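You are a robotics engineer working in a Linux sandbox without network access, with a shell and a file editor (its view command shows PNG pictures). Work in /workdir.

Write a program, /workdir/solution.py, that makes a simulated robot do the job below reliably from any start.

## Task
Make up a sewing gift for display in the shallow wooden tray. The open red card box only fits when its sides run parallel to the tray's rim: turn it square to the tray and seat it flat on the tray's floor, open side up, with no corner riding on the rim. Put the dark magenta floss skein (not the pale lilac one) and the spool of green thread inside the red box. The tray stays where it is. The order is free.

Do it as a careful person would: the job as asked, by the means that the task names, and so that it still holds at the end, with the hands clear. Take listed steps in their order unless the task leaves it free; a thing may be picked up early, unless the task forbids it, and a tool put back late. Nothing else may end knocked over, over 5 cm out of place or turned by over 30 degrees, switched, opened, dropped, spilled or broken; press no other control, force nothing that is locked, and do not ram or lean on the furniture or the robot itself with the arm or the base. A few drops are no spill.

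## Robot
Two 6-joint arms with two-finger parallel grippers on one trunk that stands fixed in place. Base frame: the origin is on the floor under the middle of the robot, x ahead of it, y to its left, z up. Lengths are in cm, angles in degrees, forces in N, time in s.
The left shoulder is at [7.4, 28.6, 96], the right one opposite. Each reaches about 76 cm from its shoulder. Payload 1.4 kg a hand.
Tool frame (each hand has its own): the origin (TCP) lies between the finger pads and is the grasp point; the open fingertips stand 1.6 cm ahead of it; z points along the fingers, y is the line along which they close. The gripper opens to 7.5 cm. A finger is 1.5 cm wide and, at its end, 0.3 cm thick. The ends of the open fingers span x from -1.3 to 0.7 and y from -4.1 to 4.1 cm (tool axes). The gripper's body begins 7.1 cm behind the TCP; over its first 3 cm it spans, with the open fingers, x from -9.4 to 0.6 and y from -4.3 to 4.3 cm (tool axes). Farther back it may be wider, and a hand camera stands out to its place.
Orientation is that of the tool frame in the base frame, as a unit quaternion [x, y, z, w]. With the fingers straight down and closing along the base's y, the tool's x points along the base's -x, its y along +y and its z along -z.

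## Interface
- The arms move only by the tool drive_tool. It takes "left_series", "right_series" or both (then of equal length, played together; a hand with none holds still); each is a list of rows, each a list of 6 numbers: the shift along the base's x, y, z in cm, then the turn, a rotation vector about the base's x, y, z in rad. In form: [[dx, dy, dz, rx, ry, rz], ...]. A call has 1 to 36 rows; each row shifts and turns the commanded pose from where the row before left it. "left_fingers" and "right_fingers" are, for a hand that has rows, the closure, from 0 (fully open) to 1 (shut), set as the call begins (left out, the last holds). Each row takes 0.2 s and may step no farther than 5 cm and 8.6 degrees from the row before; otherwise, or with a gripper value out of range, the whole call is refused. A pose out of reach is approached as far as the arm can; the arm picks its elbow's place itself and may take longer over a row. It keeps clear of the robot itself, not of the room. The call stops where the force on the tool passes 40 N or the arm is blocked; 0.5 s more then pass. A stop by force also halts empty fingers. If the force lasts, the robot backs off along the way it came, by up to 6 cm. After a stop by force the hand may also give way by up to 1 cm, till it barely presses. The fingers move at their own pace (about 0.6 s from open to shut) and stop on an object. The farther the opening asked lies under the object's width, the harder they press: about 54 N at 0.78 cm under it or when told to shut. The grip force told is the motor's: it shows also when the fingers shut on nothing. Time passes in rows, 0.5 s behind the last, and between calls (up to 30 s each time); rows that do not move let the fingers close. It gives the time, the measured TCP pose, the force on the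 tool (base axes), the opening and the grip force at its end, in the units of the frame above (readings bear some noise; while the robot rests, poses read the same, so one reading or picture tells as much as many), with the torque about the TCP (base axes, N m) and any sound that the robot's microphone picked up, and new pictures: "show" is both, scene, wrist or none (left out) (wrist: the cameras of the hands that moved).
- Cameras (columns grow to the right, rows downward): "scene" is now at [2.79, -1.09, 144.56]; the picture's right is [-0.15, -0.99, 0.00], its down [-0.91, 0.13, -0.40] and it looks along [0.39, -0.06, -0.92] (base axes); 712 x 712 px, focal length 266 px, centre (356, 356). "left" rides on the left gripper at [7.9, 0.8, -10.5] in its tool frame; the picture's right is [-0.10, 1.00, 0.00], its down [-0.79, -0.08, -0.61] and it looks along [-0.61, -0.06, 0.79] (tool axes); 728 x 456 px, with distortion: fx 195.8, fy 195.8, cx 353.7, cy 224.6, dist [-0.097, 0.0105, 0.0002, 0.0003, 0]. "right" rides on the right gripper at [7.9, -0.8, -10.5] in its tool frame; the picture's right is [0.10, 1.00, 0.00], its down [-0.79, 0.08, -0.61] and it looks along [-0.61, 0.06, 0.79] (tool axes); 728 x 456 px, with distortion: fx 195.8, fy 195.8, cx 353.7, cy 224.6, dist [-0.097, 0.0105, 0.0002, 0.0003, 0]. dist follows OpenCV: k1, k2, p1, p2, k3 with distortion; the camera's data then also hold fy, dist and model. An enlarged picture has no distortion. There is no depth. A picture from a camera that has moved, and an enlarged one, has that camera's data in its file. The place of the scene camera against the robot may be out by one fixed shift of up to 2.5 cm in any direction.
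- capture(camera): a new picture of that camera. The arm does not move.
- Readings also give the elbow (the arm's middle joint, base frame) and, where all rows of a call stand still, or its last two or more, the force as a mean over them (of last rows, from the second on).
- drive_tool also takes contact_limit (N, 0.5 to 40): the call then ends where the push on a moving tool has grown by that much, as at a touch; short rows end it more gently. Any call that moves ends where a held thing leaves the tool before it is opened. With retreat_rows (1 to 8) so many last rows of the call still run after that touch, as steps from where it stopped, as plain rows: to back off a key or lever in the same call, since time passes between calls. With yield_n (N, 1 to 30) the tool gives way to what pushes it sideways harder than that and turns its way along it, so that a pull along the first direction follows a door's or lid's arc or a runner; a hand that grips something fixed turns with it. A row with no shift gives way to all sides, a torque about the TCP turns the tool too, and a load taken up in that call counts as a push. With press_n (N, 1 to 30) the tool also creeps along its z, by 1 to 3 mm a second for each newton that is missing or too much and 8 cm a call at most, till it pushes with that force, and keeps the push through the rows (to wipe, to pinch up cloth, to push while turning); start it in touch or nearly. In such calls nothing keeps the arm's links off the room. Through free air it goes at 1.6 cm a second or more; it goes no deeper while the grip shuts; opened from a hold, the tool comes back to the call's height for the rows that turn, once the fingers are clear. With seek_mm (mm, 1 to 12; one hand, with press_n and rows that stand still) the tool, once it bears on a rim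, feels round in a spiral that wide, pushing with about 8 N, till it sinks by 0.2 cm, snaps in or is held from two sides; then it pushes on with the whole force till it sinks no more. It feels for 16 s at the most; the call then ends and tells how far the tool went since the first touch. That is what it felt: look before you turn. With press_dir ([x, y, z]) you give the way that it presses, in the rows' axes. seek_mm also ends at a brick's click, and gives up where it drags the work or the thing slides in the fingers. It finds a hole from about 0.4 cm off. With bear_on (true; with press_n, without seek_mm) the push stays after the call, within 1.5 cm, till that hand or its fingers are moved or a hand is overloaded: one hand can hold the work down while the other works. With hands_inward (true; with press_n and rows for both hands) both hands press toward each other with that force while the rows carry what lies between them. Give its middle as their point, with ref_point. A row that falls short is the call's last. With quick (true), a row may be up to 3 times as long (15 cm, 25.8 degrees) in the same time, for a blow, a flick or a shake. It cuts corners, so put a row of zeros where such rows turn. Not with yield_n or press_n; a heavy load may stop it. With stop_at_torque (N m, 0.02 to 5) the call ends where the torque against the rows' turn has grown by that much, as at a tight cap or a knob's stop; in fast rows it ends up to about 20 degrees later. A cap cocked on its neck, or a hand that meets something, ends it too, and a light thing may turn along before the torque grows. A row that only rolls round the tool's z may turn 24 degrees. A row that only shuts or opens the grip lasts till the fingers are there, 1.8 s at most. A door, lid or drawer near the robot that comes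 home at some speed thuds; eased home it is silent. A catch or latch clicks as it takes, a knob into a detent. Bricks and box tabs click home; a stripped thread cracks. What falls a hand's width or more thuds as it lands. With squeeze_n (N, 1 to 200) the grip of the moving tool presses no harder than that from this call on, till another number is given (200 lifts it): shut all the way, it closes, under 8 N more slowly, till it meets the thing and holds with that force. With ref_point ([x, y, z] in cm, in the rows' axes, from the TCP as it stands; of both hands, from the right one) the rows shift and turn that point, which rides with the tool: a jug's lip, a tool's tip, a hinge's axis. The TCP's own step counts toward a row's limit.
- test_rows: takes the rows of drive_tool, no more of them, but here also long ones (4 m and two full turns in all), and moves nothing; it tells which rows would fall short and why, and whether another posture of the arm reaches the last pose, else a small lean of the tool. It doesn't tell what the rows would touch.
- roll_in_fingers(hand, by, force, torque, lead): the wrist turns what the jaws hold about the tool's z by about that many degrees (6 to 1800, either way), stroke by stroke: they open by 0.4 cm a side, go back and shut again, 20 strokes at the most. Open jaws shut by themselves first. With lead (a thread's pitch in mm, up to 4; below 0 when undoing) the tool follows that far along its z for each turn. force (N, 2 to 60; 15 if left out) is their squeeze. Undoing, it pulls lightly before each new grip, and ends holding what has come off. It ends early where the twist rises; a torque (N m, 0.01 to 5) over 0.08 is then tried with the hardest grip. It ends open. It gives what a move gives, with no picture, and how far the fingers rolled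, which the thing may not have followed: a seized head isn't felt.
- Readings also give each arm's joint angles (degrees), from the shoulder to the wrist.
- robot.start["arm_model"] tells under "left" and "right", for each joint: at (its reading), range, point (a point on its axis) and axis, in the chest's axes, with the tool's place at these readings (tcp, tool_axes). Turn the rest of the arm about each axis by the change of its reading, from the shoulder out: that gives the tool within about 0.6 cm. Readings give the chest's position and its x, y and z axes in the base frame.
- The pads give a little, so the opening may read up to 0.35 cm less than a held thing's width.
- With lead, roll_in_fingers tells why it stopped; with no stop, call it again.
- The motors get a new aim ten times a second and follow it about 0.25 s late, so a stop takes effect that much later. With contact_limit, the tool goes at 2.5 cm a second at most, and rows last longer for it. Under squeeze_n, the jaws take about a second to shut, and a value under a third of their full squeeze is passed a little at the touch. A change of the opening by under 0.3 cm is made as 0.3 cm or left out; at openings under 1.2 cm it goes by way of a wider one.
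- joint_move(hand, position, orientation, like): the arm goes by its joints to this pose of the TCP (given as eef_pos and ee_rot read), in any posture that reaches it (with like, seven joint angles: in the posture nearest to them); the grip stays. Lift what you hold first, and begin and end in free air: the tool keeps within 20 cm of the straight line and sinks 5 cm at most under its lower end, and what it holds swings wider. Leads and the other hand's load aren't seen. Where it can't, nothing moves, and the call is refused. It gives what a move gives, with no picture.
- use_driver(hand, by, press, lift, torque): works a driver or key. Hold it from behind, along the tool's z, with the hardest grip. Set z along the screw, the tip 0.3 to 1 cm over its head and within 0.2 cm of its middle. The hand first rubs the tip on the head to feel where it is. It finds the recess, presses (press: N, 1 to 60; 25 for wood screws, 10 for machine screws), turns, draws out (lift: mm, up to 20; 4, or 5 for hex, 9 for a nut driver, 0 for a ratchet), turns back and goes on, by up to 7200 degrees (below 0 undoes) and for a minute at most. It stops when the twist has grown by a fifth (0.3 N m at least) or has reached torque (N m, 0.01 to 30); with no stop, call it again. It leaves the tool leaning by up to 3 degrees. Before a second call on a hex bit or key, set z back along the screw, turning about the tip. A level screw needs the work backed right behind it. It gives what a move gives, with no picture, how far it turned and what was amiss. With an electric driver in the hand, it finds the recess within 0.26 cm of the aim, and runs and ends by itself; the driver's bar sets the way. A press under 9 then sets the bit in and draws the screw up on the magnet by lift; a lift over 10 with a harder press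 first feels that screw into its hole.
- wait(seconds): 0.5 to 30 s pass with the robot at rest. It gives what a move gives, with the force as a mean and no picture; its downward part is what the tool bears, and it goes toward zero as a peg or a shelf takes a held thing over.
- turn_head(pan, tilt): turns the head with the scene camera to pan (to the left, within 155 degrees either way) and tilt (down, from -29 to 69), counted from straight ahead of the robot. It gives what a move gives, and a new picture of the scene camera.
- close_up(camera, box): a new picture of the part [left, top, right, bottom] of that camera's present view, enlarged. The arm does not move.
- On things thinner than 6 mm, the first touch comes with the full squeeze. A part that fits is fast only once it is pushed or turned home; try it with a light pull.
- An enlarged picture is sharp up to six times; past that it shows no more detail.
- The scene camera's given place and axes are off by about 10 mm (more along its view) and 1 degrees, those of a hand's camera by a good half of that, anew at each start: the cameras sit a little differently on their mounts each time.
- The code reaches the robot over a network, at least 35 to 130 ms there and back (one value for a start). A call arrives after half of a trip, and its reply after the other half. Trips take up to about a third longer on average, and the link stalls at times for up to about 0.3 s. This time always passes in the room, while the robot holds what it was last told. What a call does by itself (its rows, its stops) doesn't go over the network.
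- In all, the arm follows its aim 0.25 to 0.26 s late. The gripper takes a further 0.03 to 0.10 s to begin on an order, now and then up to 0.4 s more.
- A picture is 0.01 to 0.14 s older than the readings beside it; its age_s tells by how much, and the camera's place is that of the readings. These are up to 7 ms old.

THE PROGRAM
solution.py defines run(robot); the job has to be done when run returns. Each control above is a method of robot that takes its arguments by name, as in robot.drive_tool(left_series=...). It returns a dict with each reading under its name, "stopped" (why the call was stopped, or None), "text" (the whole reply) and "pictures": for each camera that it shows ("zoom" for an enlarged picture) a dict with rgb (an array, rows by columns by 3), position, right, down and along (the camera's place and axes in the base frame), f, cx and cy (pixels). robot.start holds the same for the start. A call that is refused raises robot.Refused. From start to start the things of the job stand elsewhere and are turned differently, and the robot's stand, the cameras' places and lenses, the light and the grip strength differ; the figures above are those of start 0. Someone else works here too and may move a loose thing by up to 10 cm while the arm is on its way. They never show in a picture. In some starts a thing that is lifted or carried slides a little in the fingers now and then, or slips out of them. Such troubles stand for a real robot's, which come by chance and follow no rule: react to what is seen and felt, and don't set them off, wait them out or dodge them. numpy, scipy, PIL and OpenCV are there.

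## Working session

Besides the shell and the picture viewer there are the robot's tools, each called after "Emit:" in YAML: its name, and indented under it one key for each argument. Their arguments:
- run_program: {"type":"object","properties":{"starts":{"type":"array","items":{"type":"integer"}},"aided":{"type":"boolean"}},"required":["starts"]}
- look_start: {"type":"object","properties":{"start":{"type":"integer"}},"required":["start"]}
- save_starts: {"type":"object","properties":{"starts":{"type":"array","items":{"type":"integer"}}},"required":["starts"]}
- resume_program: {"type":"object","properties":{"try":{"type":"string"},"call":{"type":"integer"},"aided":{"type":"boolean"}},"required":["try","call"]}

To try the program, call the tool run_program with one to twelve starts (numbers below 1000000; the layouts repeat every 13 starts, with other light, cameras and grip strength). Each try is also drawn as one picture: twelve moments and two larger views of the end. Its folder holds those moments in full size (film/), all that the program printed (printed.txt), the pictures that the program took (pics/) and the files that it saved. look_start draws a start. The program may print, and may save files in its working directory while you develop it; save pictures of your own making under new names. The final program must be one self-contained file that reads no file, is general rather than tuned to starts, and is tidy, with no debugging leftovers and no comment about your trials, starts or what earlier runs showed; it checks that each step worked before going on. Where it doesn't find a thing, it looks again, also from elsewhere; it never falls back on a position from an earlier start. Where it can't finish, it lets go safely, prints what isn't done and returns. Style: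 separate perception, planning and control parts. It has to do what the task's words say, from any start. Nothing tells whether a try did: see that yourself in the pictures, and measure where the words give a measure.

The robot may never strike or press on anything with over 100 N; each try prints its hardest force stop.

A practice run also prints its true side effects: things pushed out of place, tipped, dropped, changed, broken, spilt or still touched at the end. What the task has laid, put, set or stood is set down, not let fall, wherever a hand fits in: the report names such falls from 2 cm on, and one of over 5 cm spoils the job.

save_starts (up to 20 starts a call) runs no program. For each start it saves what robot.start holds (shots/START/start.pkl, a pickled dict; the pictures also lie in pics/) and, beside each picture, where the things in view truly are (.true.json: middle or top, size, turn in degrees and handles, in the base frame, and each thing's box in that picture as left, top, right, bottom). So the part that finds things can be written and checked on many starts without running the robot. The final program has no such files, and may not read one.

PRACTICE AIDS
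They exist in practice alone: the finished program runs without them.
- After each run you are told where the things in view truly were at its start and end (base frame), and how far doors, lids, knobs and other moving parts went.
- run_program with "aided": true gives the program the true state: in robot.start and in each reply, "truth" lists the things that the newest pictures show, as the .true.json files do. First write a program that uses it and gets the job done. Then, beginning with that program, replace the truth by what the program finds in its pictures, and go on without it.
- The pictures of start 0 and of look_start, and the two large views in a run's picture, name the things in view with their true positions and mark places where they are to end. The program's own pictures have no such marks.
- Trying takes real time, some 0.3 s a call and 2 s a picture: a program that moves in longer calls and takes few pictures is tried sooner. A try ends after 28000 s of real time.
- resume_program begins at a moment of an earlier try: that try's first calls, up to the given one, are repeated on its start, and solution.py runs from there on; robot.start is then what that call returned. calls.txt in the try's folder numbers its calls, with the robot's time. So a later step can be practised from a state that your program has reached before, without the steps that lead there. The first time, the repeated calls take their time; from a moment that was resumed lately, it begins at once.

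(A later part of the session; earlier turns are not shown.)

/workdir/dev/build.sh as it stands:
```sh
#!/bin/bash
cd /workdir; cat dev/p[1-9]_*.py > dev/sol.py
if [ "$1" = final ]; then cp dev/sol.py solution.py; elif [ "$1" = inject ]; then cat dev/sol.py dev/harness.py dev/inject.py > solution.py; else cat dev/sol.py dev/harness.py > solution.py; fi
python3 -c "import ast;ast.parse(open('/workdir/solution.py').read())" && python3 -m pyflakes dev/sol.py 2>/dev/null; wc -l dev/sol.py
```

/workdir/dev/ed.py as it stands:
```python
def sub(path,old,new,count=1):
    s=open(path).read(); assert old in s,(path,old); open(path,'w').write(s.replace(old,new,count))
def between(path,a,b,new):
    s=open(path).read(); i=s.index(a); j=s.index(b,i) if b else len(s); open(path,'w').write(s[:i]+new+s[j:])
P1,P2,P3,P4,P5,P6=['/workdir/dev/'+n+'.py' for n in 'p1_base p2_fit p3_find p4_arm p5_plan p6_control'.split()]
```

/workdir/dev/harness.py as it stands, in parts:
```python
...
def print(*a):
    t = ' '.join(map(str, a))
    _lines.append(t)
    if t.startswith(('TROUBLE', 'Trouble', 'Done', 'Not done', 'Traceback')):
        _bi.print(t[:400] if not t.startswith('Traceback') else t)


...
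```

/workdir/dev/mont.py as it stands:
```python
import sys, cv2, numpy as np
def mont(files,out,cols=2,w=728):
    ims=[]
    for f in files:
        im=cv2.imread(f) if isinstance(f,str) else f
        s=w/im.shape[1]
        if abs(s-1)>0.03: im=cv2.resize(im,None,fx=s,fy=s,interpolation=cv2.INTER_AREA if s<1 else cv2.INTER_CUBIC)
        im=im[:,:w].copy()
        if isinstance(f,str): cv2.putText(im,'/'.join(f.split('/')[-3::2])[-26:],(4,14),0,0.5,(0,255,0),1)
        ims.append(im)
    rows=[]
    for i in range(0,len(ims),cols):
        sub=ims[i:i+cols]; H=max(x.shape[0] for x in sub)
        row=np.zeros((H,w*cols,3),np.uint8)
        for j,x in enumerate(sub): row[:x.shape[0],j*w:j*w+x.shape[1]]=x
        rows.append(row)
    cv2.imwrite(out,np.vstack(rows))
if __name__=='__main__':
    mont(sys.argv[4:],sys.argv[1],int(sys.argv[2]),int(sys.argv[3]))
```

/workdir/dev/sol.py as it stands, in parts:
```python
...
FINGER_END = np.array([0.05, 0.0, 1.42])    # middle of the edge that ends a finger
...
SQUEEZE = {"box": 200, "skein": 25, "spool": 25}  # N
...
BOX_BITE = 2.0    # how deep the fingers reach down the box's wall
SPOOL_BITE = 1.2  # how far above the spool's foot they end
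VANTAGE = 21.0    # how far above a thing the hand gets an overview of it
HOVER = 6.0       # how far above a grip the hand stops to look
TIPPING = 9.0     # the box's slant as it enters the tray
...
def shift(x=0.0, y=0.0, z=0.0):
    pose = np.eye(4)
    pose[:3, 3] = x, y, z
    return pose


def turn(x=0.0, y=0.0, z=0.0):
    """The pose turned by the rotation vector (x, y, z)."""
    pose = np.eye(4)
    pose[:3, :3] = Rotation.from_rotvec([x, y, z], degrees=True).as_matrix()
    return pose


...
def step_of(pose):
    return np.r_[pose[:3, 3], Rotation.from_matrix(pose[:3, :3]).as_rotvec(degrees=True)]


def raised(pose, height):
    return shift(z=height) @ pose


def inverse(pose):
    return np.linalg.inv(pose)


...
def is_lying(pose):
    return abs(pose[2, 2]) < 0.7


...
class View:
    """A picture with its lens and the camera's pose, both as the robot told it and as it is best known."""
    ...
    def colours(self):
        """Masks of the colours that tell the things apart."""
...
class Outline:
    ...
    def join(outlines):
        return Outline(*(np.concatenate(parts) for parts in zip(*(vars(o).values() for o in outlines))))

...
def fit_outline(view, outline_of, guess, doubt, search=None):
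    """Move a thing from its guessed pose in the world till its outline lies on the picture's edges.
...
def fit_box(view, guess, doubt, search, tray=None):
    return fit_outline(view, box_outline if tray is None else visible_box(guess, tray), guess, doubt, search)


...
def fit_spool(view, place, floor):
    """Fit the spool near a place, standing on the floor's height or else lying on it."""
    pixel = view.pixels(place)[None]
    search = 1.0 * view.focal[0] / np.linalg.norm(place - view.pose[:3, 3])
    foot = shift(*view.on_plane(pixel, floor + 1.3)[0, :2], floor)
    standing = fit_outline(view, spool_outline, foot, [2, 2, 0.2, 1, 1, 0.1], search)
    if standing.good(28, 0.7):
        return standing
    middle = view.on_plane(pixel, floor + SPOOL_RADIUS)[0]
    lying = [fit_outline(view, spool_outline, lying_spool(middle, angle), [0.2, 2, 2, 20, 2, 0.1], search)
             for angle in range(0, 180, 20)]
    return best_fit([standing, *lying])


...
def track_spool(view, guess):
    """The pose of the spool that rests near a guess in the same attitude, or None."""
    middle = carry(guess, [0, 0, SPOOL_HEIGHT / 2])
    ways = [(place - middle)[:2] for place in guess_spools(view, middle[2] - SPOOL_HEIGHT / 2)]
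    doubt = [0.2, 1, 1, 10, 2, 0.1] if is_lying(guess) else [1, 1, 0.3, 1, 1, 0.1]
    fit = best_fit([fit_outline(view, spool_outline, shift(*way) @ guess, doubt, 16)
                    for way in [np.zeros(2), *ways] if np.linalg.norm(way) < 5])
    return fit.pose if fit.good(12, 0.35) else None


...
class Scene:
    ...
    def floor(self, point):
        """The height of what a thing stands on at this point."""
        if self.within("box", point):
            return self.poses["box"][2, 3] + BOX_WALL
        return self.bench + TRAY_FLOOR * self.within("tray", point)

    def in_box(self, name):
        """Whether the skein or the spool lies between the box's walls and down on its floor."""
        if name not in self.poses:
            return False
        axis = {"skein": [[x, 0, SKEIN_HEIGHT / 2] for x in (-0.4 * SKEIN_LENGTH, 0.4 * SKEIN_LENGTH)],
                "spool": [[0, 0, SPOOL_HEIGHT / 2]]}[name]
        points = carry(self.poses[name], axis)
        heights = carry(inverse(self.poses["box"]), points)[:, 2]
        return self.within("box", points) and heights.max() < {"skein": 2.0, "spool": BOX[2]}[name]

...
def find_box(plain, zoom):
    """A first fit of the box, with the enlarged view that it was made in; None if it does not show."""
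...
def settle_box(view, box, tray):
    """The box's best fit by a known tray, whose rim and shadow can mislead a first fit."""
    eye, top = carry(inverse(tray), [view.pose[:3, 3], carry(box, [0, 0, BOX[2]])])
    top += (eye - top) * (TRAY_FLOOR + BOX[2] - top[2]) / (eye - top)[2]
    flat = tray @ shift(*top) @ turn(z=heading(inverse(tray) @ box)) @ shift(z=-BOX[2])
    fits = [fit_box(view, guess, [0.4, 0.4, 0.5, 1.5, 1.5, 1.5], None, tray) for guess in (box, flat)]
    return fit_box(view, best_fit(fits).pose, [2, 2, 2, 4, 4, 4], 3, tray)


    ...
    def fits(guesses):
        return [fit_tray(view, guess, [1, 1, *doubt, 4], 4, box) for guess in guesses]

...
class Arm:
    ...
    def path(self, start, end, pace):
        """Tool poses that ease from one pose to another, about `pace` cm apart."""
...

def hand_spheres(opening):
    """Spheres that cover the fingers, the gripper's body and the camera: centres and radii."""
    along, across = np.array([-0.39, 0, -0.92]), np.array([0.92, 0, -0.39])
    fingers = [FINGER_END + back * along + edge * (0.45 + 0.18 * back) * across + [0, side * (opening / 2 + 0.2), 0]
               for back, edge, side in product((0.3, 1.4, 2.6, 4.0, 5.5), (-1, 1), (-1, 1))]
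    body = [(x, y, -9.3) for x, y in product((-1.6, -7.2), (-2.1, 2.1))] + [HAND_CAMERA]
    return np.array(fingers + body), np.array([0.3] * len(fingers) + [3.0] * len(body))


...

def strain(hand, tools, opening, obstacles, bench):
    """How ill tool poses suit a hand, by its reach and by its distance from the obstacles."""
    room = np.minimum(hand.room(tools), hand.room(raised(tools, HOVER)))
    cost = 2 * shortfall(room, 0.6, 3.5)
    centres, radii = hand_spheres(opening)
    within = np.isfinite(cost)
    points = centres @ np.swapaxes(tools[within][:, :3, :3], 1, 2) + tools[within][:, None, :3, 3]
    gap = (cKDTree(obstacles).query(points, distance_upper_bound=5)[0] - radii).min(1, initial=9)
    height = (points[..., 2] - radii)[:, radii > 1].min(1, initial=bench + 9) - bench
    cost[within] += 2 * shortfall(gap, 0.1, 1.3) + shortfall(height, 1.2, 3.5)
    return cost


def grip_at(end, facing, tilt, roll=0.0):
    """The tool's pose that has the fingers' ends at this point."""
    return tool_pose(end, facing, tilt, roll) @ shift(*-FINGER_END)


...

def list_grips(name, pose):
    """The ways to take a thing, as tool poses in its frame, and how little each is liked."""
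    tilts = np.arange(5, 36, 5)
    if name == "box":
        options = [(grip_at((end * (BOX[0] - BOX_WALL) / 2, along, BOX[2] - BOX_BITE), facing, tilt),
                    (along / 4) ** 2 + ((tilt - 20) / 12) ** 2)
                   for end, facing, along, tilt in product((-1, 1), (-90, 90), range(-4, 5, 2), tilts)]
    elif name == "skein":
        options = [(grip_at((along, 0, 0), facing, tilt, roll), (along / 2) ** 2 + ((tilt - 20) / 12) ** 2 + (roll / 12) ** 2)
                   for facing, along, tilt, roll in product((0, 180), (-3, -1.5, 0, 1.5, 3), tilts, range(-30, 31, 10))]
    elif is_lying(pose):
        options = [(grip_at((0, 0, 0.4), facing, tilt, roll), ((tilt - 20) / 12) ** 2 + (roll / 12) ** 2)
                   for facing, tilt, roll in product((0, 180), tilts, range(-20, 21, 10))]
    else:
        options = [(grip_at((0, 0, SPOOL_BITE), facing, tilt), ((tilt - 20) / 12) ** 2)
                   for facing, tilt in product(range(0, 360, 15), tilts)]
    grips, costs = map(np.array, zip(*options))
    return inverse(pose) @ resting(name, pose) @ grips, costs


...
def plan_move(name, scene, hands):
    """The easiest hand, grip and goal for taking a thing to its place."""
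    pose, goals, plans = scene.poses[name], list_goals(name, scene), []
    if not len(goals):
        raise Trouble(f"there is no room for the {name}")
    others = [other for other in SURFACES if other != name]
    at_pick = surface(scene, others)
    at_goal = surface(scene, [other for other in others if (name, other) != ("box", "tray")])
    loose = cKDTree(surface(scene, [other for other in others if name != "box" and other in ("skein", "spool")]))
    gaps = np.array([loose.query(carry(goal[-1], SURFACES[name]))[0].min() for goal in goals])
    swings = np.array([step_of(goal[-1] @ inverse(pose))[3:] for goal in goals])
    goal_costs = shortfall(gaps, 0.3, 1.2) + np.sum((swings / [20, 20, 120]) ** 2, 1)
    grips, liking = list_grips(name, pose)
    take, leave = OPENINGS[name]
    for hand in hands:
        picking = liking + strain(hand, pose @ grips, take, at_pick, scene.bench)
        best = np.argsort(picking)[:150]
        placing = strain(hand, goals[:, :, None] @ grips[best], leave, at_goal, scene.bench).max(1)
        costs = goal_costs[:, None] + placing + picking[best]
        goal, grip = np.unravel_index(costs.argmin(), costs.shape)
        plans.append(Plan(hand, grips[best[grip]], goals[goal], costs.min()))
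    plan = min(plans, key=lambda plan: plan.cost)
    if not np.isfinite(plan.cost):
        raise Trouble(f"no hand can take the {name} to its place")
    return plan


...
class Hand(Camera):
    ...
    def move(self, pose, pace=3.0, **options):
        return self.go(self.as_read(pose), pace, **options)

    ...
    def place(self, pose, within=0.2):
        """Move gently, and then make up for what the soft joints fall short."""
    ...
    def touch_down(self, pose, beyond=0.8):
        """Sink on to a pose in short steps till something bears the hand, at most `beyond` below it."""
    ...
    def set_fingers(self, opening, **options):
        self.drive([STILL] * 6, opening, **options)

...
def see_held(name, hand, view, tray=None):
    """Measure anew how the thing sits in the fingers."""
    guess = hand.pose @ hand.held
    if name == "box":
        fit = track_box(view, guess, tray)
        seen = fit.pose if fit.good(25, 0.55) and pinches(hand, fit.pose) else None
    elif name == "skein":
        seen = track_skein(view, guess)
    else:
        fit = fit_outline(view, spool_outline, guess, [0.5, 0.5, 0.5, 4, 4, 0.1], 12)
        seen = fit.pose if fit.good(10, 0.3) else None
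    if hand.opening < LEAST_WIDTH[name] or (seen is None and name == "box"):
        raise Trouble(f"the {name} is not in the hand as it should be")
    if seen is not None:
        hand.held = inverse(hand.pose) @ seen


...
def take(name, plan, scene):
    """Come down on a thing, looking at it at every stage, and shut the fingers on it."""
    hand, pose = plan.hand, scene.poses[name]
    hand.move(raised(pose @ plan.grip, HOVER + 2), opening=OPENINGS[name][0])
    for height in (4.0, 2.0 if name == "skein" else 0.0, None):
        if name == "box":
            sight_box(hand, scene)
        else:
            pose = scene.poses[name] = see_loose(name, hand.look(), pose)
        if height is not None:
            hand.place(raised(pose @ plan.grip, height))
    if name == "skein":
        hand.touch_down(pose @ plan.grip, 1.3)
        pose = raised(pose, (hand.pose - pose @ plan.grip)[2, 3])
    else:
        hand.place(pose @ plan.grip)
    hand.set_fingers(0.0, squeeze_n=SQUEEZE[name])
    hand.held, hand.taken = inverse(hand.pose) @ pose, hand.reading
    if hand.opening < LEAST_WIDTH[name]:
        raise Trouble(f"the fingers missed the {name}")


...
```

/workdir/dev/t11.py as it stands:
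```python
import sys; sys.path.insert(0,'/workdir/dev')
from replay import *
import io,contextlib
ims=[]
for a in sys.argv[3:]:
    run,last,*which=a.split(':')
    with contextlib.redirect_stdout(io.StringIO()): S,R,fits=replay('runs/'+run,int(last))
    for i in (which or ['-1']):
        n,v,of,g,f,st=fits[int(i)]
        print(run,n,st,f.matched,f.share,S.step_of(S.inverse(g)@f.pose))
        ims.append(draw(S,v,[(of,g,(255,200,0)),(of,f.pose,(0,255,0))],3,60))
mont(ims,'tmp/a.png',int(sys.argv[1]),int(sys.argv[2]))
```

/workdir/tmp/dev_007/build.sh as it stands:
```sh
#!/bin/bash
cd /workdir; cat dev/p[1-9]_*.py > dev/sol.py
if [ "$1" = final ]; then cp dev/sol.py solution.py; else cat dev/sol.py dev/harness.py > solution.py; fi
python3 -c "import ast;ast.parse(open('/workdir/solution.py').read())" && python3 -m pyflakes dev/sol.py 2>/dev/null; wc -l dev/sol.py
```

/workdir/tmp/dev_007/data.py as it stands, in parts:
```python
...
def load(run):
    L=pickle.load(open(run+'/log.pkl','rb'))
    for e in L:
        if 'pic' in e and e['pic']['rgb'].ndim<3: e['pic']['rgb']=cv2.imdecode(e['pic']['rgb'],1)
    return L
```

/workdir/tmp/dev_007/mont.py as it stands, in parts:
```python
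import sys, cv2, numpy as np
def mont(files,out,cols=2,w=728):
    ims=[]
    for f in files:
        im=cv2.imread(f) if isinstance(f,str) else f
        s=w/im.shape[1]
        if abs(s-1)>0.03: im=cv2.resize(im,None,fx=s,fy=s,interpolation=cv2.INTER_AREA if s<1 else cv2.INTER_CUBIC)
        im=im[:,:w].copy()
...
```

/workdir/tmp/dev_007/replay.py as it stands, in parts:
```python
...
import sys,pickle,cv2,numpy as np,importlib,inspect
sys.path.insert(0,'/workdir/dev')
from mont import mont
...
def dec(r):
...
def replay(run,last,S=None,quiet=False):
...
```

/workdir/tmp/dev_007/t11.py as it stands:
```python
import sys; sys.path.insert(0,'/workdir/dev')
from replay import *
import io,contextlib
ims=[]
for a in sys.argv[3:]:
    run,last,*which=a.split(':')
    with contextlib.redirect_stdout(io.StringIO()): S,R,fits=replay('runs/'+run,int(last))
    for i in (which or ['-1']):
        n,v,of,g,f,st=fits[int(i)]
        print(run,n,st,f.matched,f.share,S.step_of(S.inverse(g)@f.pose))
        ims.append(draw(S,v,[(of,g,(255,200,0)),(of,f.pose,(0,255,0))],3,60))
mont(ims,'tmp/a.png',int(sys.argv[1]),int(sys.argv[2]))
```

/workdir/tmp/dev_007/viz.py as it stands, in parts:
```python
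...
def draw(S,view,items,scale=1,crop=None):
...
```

```bash
cd /workdir; cat > dev/t26.py <<'EOF'
# measured tilt of held spool / skein against the truth
import sys,glob,re,pickle,numpy as np
thing=sys.argv[1]; key={'spool':'thread spool','skein':'magenta floss skein','box':'red gift box'}[thing]
for d in sorted(sum([glob.glob('/workdir/runs/%s_*'%a) for a in sys.argv[2:]],[])):
    L=pickle.load(open(d+'/log.pkl','rb')); n=0; out=[]
    for l in open(d+'/trace.txt'):
        m=re.match(r'\s+#(\d+)',l)
        if m: n=int(m.group(1))
        if l.strip().startswith('held '+thing):
            v=[np.array(x.split(),float) for x in re.findall(r'\[([^\]]*)\]',l)]
            tr=[t for t in L[n][2].get('truth',[]) if t['name']==key and 'centre' in t]
            out.append('#%d meas %4.1f true %s'%(n,np.hypot(*v[1][3:5]),tr[0]['tilt'] if tr else None))
    print(d.split('/')[-1],' | '.join(out))
EOF
python3 dev/t26.py spool 010 011 012 013
```

```text
010_start28 #138 meas  4.7 true 1 | #140 meas  2.4 true 5 | #142 meas  0.7 true 7
010_start29 #128 meas  6.5 true 0 | #130 meas  0.9 true 7 | #134 meas  0.7 true 8
010_start30 #152 meas  2.4 true 2 | #154 meas  1.1 true 4 | #156 meas  1.8 true 6
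010_start31 #146 meas  4.5 true 0 | #148 meas  1.0 true 5 | #150 meas  0.4 true 6
010_start32 #123 meas  4.0 true 0 | #125 meas  0.4 true 4 | #127 meas  0.5 true 4
010_start33 #121 meas  4.1 true 0 | #123 meas  0.5 true 4 | #125 meas  0.3 true 4
010_start34 #129 meas  5.4 true 0 | #131 meas  1.0 true 5 | #135 meas  0.3 true 5
010_start35 #183 meas  5.6 true 0 | #185 meas  1.0 true 5 | #188 meas  0.4 true 5
010_start36 #123 meas  5.6 true 1 | #125 meas  2.7 true 4 | #127 meas  0.7 true 6
010_start37 #120 meas  4.9 true 0 | #122 meas  1.0 true 5 | #124 meas  0.6 true 6
010_start38 #139 meas  5.8 true 0 | #141 meas  1.9 true 6 | #144 meas  1.0 true 4
010_start39 #131 meas  5.3 true 0 | #133 meas  1.7 true 5 | #136 meas  0.8 true 6
011_start40 #153 meas  3.6 true 1 | #155 meas  1.5 true 5 | #159 meas  1.9 true 6
011_start41 #121 meas  4.9 true 0 | #123 meas  0.7 true 6 | #125 meas  0.4 true 7
011_start42 #120 meas  6.8 true 0 | #122 meas  2.0 true 7 | #124 meas  1.3 true 9
011_start43 #127 meas  4.4 true 1 | #129 meas  1.4 true 4 | #133 meas  2.1 true 7
011_start44 #124 meas  6.2 true 1 | #126 meas  1.8 true 5 | #129 meas  0.8 true 7
011_start45 #120 meas  4.2 true 1 | #122 meas  0.5 true 4 | #124 meas  0.6 true 4
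011_start46 #126 meas  4.4 true 0 | #128 meas  2.4 true 4 | #130 meas  2.7 true 7
011_start47 #123 meas  4.9 true 0 | #125 meas  3.1 true 5 | #127 meas  0.5 true 8
011_start48 #127 meas  5.0 true 0 | #129 meas  1.3 true 5 | #131 meas  1.8 true 6
011_start49 #125 meas  6.3 true 1 | #127 meas  3.3 true 4 | #129 meas  1.9 true 8
011_start50 #118 meas  4.8 true 0 | #120 meas  0.8 true 5 | #124 meas  0.3 true 6
011_start51 #120 meas  4.1 true 1 | #122 meas  1.8 true 3 | #124 meas  0.4 true 5
012_start52 #116 meas  3.5 true 1 | #118 meas  2.4 true 4 | #120 meas  2.1 true 6
012_start53 #133 meas  7.3 true 0 | #135 meas  0.4 true 8 | #139 meas  0.8 true 8
012_start54 #125 meas  6.1 true 0 | #127 meas  0.3 true 6 | #131 meas  1.5 true 7
012_start55 #130 meas  5.1 true 0 | #132 meas  1.0 true 5 | #134 meas  1.3 true 6
012_start56 #121 meas  3.9 true 1 | #123 meas  0.7 true 4 | #125 meas  0.2 true 5
012_start57 #142 meas  4.5 true 1 | #144 meas  3.2 true 2 | #147 meas  1.2 true 5
012_start58 #123 meas  4.7 true 0 | #125 meas  0.9 true 5 | #127 meas  0.6 true 6
012_start59 #118 meas  4.1 true 0 | #120 meas  2.8 true 4 | #122 meas  2.8 true 8
012_start60 #129 meas  5.8 true 1 | #131 meas  1.2 true 6 | #134 meas  0.3 true 5
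012_start61 #120 meas  4.0 true 1 | #122 meas  1.8 true 4 | #124 meas  1.1 true 6
012_start62 #143 meas  6.2 true 0 | #145 meas  2.2 true 6 | #147 meas  1.9 true 8
012_start63 #125 meas  5.5 true 0 | #127 meas  1.6 true 6 | #131 meas  2.1 true 8
013_start64 #154 meas  7.0 true 0 | #156 meas  2.1 true 7 | #159 meas  0.1 true 5
013_start65 #163 meas  4.4 true 1 | #165 meas  1.0 true 5 | #167 meas  0.2 true 6
013_start66 #178 meas  8.1 true 0 | #180 meas  1.8 true 8 | #212 meas  6.0 true 1 | #214 meas  1.1 true 6 | #217 meas  0.3 true 7
013_start67 #149 meas  6.3 true 0 | #151 meas  0.7 true 6 | #153 meas  1.4 true 7
013_start68 #173 meas  6.4 true 1 | #175 meas  1.2 true 6 | #177 meas  0.6 true 7
013_start69 #155 meas  3.5 true 0 | #157 meas  0.6 true 3 | #159 meas  0.7 true 4
013_start70 #122 meas  4.5 true 0 | #145 meas 95.9 true 90 | #147 meas 94.5 true 90 | #151 meas 95.3 true 89
013_start71 #171 meas  5.3 true 0 | #173 meas  0.7 true 5 | #175 meas  0.1 true 6
013_start72 #147 meas  5.3 true 0 | #149 meas  2.5 true 5 | #151 meas  2.0 true 8
```

```bash
cd /workdir; cat dev/viz.py; python3 dev/t11.py 3 540 012_start53:133:-1 012_start52:116:-1 011_start42:120:-1 2>&1 | tail -3
```

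```text
import cv2, numpy as np
def draw(S,view,items,scale=1,crop=None):
    im=np.ascontiguousarray(view.rgb[:,:,::-1].astype(np.uint8))
    im=cv2.resize(im,None,fx=scale,fy=scale,interpolation=cv2.INTER_CUBIC)
    allp=[]
    for of,pose,col in items:
        pose=np.linalg.inv(view.pose)@pose
        o,px,sp,n=S.lay_out(view,of(np.linalg.inv(pose)[:3,3]),pose)
        allp.append(px)
        for p,s in zip(px,sp):
            a=((p-0.35*s+0.5)*scale-0.5)*16; b=((p+0.35*s+0.5)*scale-0.5)*16
            cv2.line(im,tuple(a.astype(int)),tuple(b.astype(int)),col,1,cv2.LINE_AA,4)
    if crop is not None:
        p=np.vstack(allp); lo=np.maximum((p.min(0)-crop)*scale,0).astype(int); hi=((p.max(0)+crop)*scale).astype(int)
        im=im[lo[1]:hi[1],lo[0]:hi[0]]
    return im
012_start53 133 ['see_held', 'bring', 'put_in_box'] 34 0.8095238095238095 [-0.23  0.01  0.4   2.6  -3.24 -0.  ]
012_start52 116 ['see_held', 'bring', 'put_in_box'] 35 0.8333333333333334 [ 0.04  0.04  0.03  0.79 -0.64 -0.  ]
011_start42 120 ['see_held', 'bring', 'put_in_box'] 23 0.5476190476190477 [-0.21  0.04  0.25  1.36 -3.29 -0.01]
```

View /workdir/tmp/a.png

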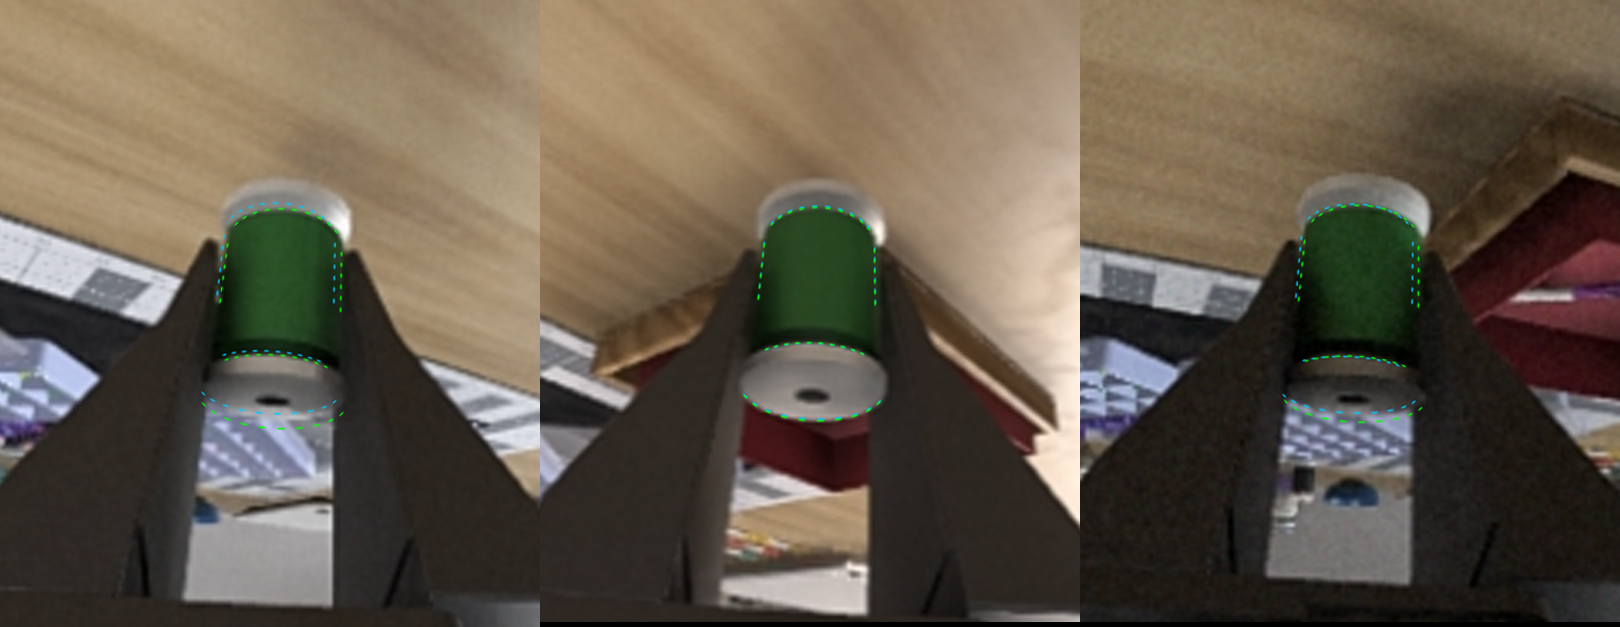

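```bash
cd /workdir; cat > tmp/q.py <<'EOF'
import sys; sys.path.insert(0,'/workdir/dev')
from replay import *
import io,contextlib
with contextlib.redirect_stdout(io.StringIO()): S,R,fits=replay('runs/013_start66',76)
ims=[]
for n,v,of,g,f,st in fits[-4:]:
    print(n,st,f.matched,round(f.share,2),S.step_of(g),S.step_of(f.pose))
n,v,of,g,f,st=fits[-4]
ims.append(draw(S,v,[(of,g,(255,200,0)),(of,f.pose,(0,255,0))],2,60))
m=v.colours['red']; v2=S.copy(v); v2.rgb=v.rgb*(0.5+0.9*m[...,None]); v2.rgb[...,2]+=120*m; v2.rgb=np.clip(v2.rgb,0,255)
ims.append(draw(S,v2,[(of,f.pose,(0,255,0))],2,60))
mont(ims,'tmp/a.png',2,800)
EOF
python3 tmp/q.py
```

```text
76 ['fit_box', 'find_box', 'take_bearings'] 94 0.71 [43.59 12.46 76.74  7.79  6.58 66.83] [44.63 12.52 74.84 -3.36 -2.   66.8 ]
76 ['fit_box', 'settle_box', 'take_bearings'] 74 0.7 [44.63 12.52 74.84 -3.36 -2.   66.8 ] [44.55 12.52 74.95 -2.89 -1.68 66.85]
76 ['fit_box', 'settle_box', 'take_bearings'] 72 0.69 [44.72 12.48 74.64 -3.39 -1.9  66.8 ] [44.61 12.53 74.87 -3.2  -1.92 66.85]
76 ['fit_box', 'settle_box', 'take_bearings'] 85 0.79 [44.55 12.52 74.95 -2.89 -1.68 66.85] [43.7  12.55 76.18  1.54  0.91 66.96]
```

View /workdir/tmp/a.png

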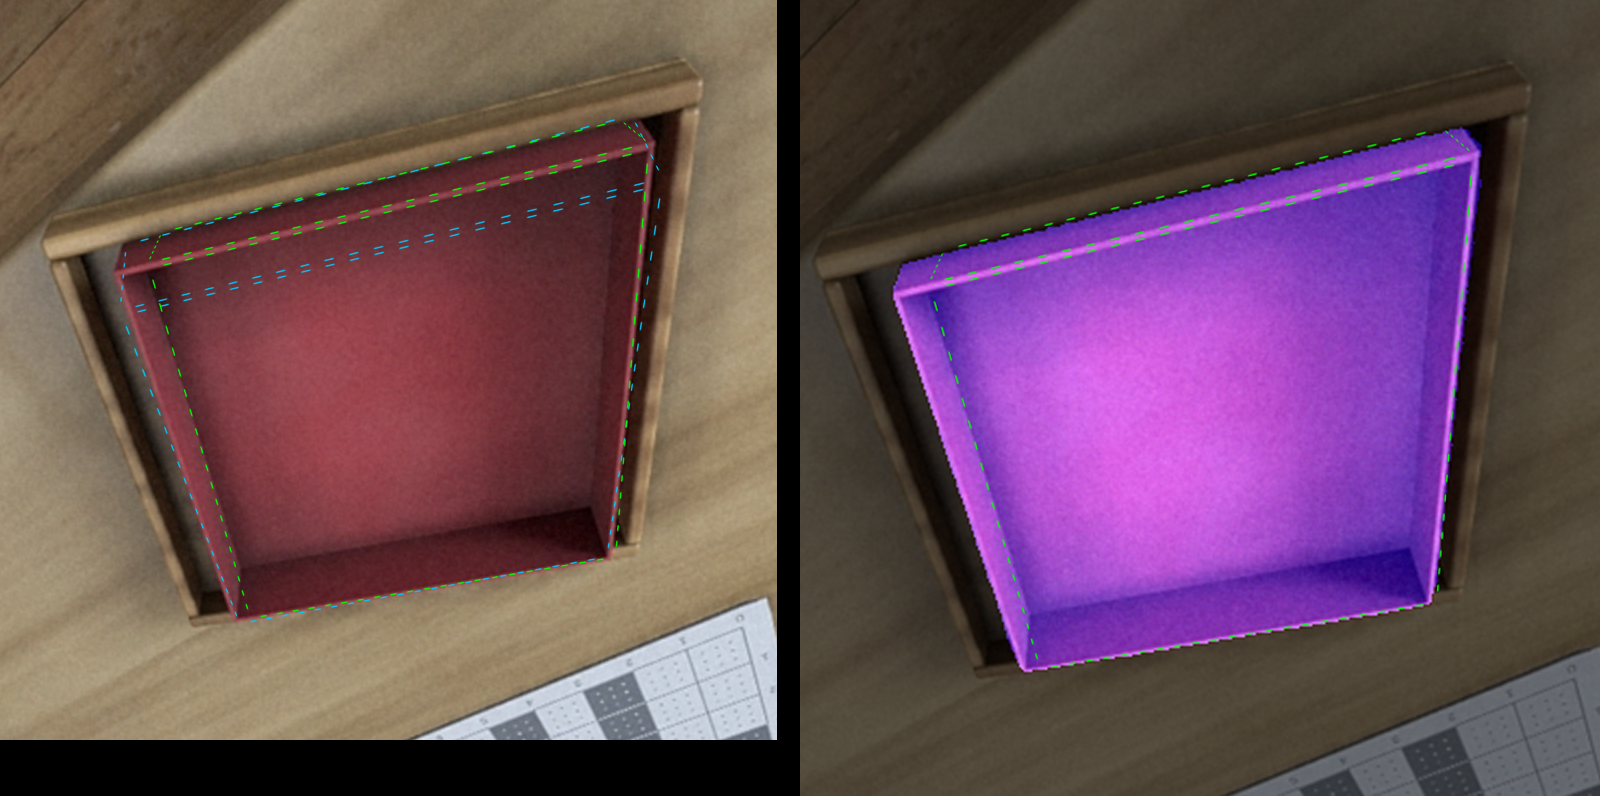

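```bash
cd /workdir; cat > dev/t27.py <<'EOF'
# bearings fits: variants of settle_box on logged pictures
import os; os.environ['OMP_NUM_THREADS']='1'
import sys,glob,pickle,numpy as np
sys.path.insert(0,'/workdir/dev')
from replay import dec
import sol as S
from multiprocessing import Pool
np.set_printoptions(precision=2,suppress=True,linewidth=200)
def truth(L,n,name):
    for k in list(range(n,max(n-14,-1),-1))+list(range(n,0,-1))+[0]:
        for t in L[k][2].get('truth',[]):
            if t['name']==name and 'centre' in t:
                h={'floss tray':1.1,'red gift box':1.7}[name]
                return S.shift(*t['centre'])@S.turn(z=t['yaw'])@S.shift(z=-h)
def one(d):
    L=pickle.load(open(d+'/log.pkl','rb')); out=[]
    for n in range(2,len(L)):
        if L[n][0]=='close_up' and L[n][1]['camera']!='scene' and L[n-1][0]=='capture':
            plain=S.View(dec(L[n-1][2])['pictures'][L[n][1]['camera']]); z=S.View(dec(L[n][2])['pictures']['zoom'])
            box,tray=truth(L,n,'red gift box'),truth(L,n,'floss tray')
            seen,view=S.find_box(plain,lambda *a:z)
            if seen is None: out.append((d,n,None)); continue
            seen=seen@S.turn(z=180*(seen[:3,0]@box[:3,0]<0))
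            tr=seen@S.inverse(box)@tray
            a=S.settle_box(view,seen,tr)
            b=S.fit_box(view,seen,[5,5,5,8,8,10],30,tr)
            out.append((d,n,(a.matched,a.share,b.matched,b.share,S.step_of(S.inverse(a.pose)@b.pose))))
    return out
if __name__=='__main__':
    ds=sorted(sum([glob.glob('/workdir/runs/%s_*'%a) for a in sys.argv[1:]],[]))
    R=sum(Pool(2).map(one,ds),[]); print(len(R))
    for d,n,r in R:
        if r is None or np.linalg.norm(r[4][:3])>0.2 or np.linalg.norm(r[4][3:])>0.8 or r[1]<0.8: print(d.split('/')[-1],n,r and '%d %.2f | %d %.2f %s'%r)
EOF
time python3 dev/t27.py 010 011 012 013
```

```text
173
010_start30 139 125 0.80 | 126 0.80 [-0.  0.  0. -0.  0. -0.]
010_start35 135 88 0.94 | 51 0.69 [ 0.01 -0.39  0.2   5.24  0.15  0.09]
011_start48 80 85 0.94 | 52 0.53 [ 0.17 -0.51  0.38  3.49 -2.97 -2.94]
013_start66 76 85 0.82 | 88 0.96 [-0.08  0.21  0.32  1.11 -0.33  0.14]
real	1m50.080s
user	3m5.795s
sys	0m6.048s
```

```bash
cd /workdir; cat > tmp/e.py <<'EOF'
from ed import *
sub(P3, '''    fits = [fit_box(view, guess, [0.4, 0.4, 0.5, 1.5, 1.5, 1.5], None, tray) for guess in (box, flat)]
''', '''    fits = [fit_box(view, guess, [0.4, 0.4, 0.5, 1.5, 1.5, 1.5], None, tray) for guess in (box, flat)]
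    fits.append(fit_box(view, box, [5, 5, 5, 8, 8, 10], 30, tray))
''')
sub(P3, '''    standing = fit_outline(view, spool_outline, foot, [2, 2, 0.2, 1, 1, 0.1], search)''',
        '''    standing = fit_outline(view, spool_outline, foot, [2, 2, 0.2, 1, 1, 0.1], search)''')
sub(P3, '''    doubt = [0.2, 1, 1, 10, 2, 0.1] if is_lying(guess) else [1, 1, 0.3, 1, 1, 0.1]''',
        '''    doubt = [0.2, 1, 1, 10, 0.1, 0.1] if is_lying(guess) else [1, 1, 0.3, 0.1, 0.1, 0.1]''')
sub(P6, '''[0.5, 0.5, 0.5, 4, 4, 0.1], 12)''', '''[0.5, 0.5, 0.5, 0.1, 0.1, 0.1], 12)''')
sub(P3, '''    def in_box(self, name):''', '''    def propped(self, name):
        """Whether the thing is a skein that rests on a rim, with air under its middle."""
        middle = self.poses[name][:3, 3]
        return name == "skein" and middle[2] > self.floor(middle) + 0.5

    def in_box(self, name):''')
sub(P5, '''def hand_spheres(opening):
    """Spheres that cover the fingers, the gripper's body and the camera: centres and radii."""
    along, across = np.array([-0.39, 0, -0.92]), np.array([0.92, 0, -0.39])
    fingers = [FINGER_END + back * along + edge * (0.45 + 0.18 * back) * across + [0, side * (opening / 2 + 0.2), 0]
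               for back, edge, side in product((0.3, 1.4, 2.6, 4.0, 5.5), (-1, 1), (-1, 1))]
''', '''def hand_spheres(openings):
    """Centres and radii of spheres that cover the fingers at these openings, the gripper's body and the camera."""
    along, across = np.array([-0.39, 0, -0.92]), np.array([0.92, 0, -0.39])
    fingers = [FINGER_END + back * along + edge * (0.45 + 0.18 * back) * across + [0, side * (opening / 2 + 0.2), 0]
               for back, edge, side, opening in product((0.3, 1.4, 2.6, 4.0, 5.5), (-1, 1), (-1, 1), openings)]
''')
sub(P5, "def strain(hand, tools, opening, obstacles, bench):", "def strain(hand, tools, openings, obstacles, bench):")
sub(P5, "    centres, radii = hand_spheres(opening)\n", "    centres, radii = hand_spheres(openings)\n")
sub(P5, "strain(hand, pose @ grips, take, at_pick, scene.bench)", "strain(hand, pose @ grips, np.linspace(0.3, take, 4), at_pick, scene.bench)")
sub(P5, "grips[best], leave, at_goal", "grips[best], [leave], at_goal")
sub(P5, '''def list_grips(name, pose):
    """The ways to take a thing, as tool poses in its frame, and how little each is liked."""
    tilts = np.arange(5, 36, 5)
''', '''def list_grips(name, scene):
    """The ways to take a thing, as tool poses in its frame, and how little each is liked."""
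    pose, tilts = scene.poses[name], np.arange(5, 36, 5)
''')
sub(P5, '''        options = [(grip_at((along, 0, 0), facing, tilt, roll), (along / 2) ** 2 + ((tilt - 20) / 12) ** 2 + (roll / 12) ** 2)
                   for facing, along, tilt, roll in product((0, 180), (-3, -1.5, 0, 1.5, 3), tilts, range(-30, 31, 10))]
''', '''        options = [(grip_at((along, 0, -SKEIN_BITE * scene.propped(name)), facing, tilt, roll),
                    (along / 2) ** 2 + ((tilt - 20) / 12) ** 2 + (roll / 12) ** 2)
                   for facing, along, tilt, roll in product((0, 180), range(-5, 6), tilts, range(-30, 31, 10))]
''')
sub(P5, "list_grips(name, pose)\n", "list_grips(name, scene)\n")
sub(P1, "SPOOL_BITE = 1.2  # how far above the spool's foot they end\n",
        "SPOOL_BITE = 1.2  # how far above the spool's foot they end\nSKEIN_BITE = 0.4  # how far under a skein that is propped up they end\n")
sub(P6, '''    if name == "skein":
        hand.touch_down(pose @ plan.grip, 1.3)
        pose = raised(pose, (hand.pose - pose @ plan.grip)[2, 3])
    else:
        hand.place(pose @ plan.grip)
    hand.set_fingers(0.0, squeeze_n=SQUEEZE[name])
    hand.held, hand.taken = inverse(hand.pose) @ pose, hand.reading
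''', '''    if name == "skein" and not propped:
        hand.touch_down(pose @ plan.grip, 1.3)
        pose = raised(pose, (hand.pose - pose @ plan.grip)[2, 3])
    else:
        hand.place(pose @ plan.grip)
    hand.held, hand.taken = inverse(hand.pose) @ pose, hand.reading
    hand.set_fingers(0.0, squeeze_n=SQUEEZE[name])
''')
sub(P6, '''    hand, pose = plan.hand, scene.poses[name]
    hand.move(raised(pose @ plan.grip, HOVER + 2)''', '''    hand, pose, propped = plan.hand, scene.poses[name], scene.propped(name)
    hand.move(raised(pose @ plan.grip, HOVER + 2)''')
EOF
PYTHONPATH=dev python3 tmp/e.py && dev/build.sh inject; cat dev/t16.py | head -40
```

```text
1598 dev/sol.py
# offline head surveys on logged pictures
import sys,glob,time; sys.path.insert(0,'/workdir/dev')
from replay import *
import sol as S
for run in sorted(glob.glob('runs/%s_*'%sys.argv[1])):
    L=load(run); last=None; tilt=None; seen=set(); first=None
    for n,(name,a,r) in enumerate(L):
        if name=='turn_head': tilt=a['tilt']
        if name!='capture' or a['camera']!='scene' or tilt!=55: continue
        T={t['name']:t for t in r.get('truth',[]) if 'centre' in t}
        key=str(T)
        if key in seen and len(sys.argv)<3: continue
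        seen.add(key)
        zs=[]
        for m in range(n+1,n+4):
            if m<len(L) and L[m][0]=='close_up': zs.append(m)
            else: break
        class C(S.Camera):
            def close_up(s,mid,half):
                box=np.r_[mid-half,mid+half]; m=min(zs,key=lambda m:np.abs(np.array(L[m][1]['box'])-box).sum())
                return S.View(dec(L[m][2])['pictures']['zoom'])
        fits=[]; orig=S.fit_outline
        def fo(*a):
            f=orig(*a); fits.append('%d/%.2f'%(f.matched,f.share)); return f
        S.fit_outline=fo; t0=time.time()
        sc=S.survey(S.View(dec(r)['pictures']['scene']),C(None,'scene').zoom,last); S.fit_outline=orig
        if sc is None: print(run[-7:],n,'NONE',fits); continue
        last=sc
        b=sc.poses['box']; rel=S.step_of(S.inverse(sc.poses['tray'])@b); rel[3:]=[0,S.lean(b),S.wrap(S.heading(b)-S.heading(sc.poses['tray']),180)]
        tr=''
        if 'floss tray' in T:
            tt,tb=T['floss tray'],T['red gift box']; d=S.carry(S.turn(z=-S.heading(sc.poses['tray'])),np.array(tb['centre'])-tt['centre']); tr=(d[:2],S.wrap(tb['yaw']-tt['yaw'],180))
        print(run[-7:],n,rel,*tr,sc.unfinished(),[k for k in('skein','spool') if k not in sc.poses],' '.join(fits[-5:]),'%.1fs'%(time.time()-t0))
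```

```bash
cd /workdir; sed -i "s/^_NAMES, _PART = .*/_NAMES, _PART = ['skein', 'skein', 'skein', 'spool'], (0.52, 0.75)/" dev/inject.py; dev/build.sh inject
```

```text
1598 dev/sol.py
```

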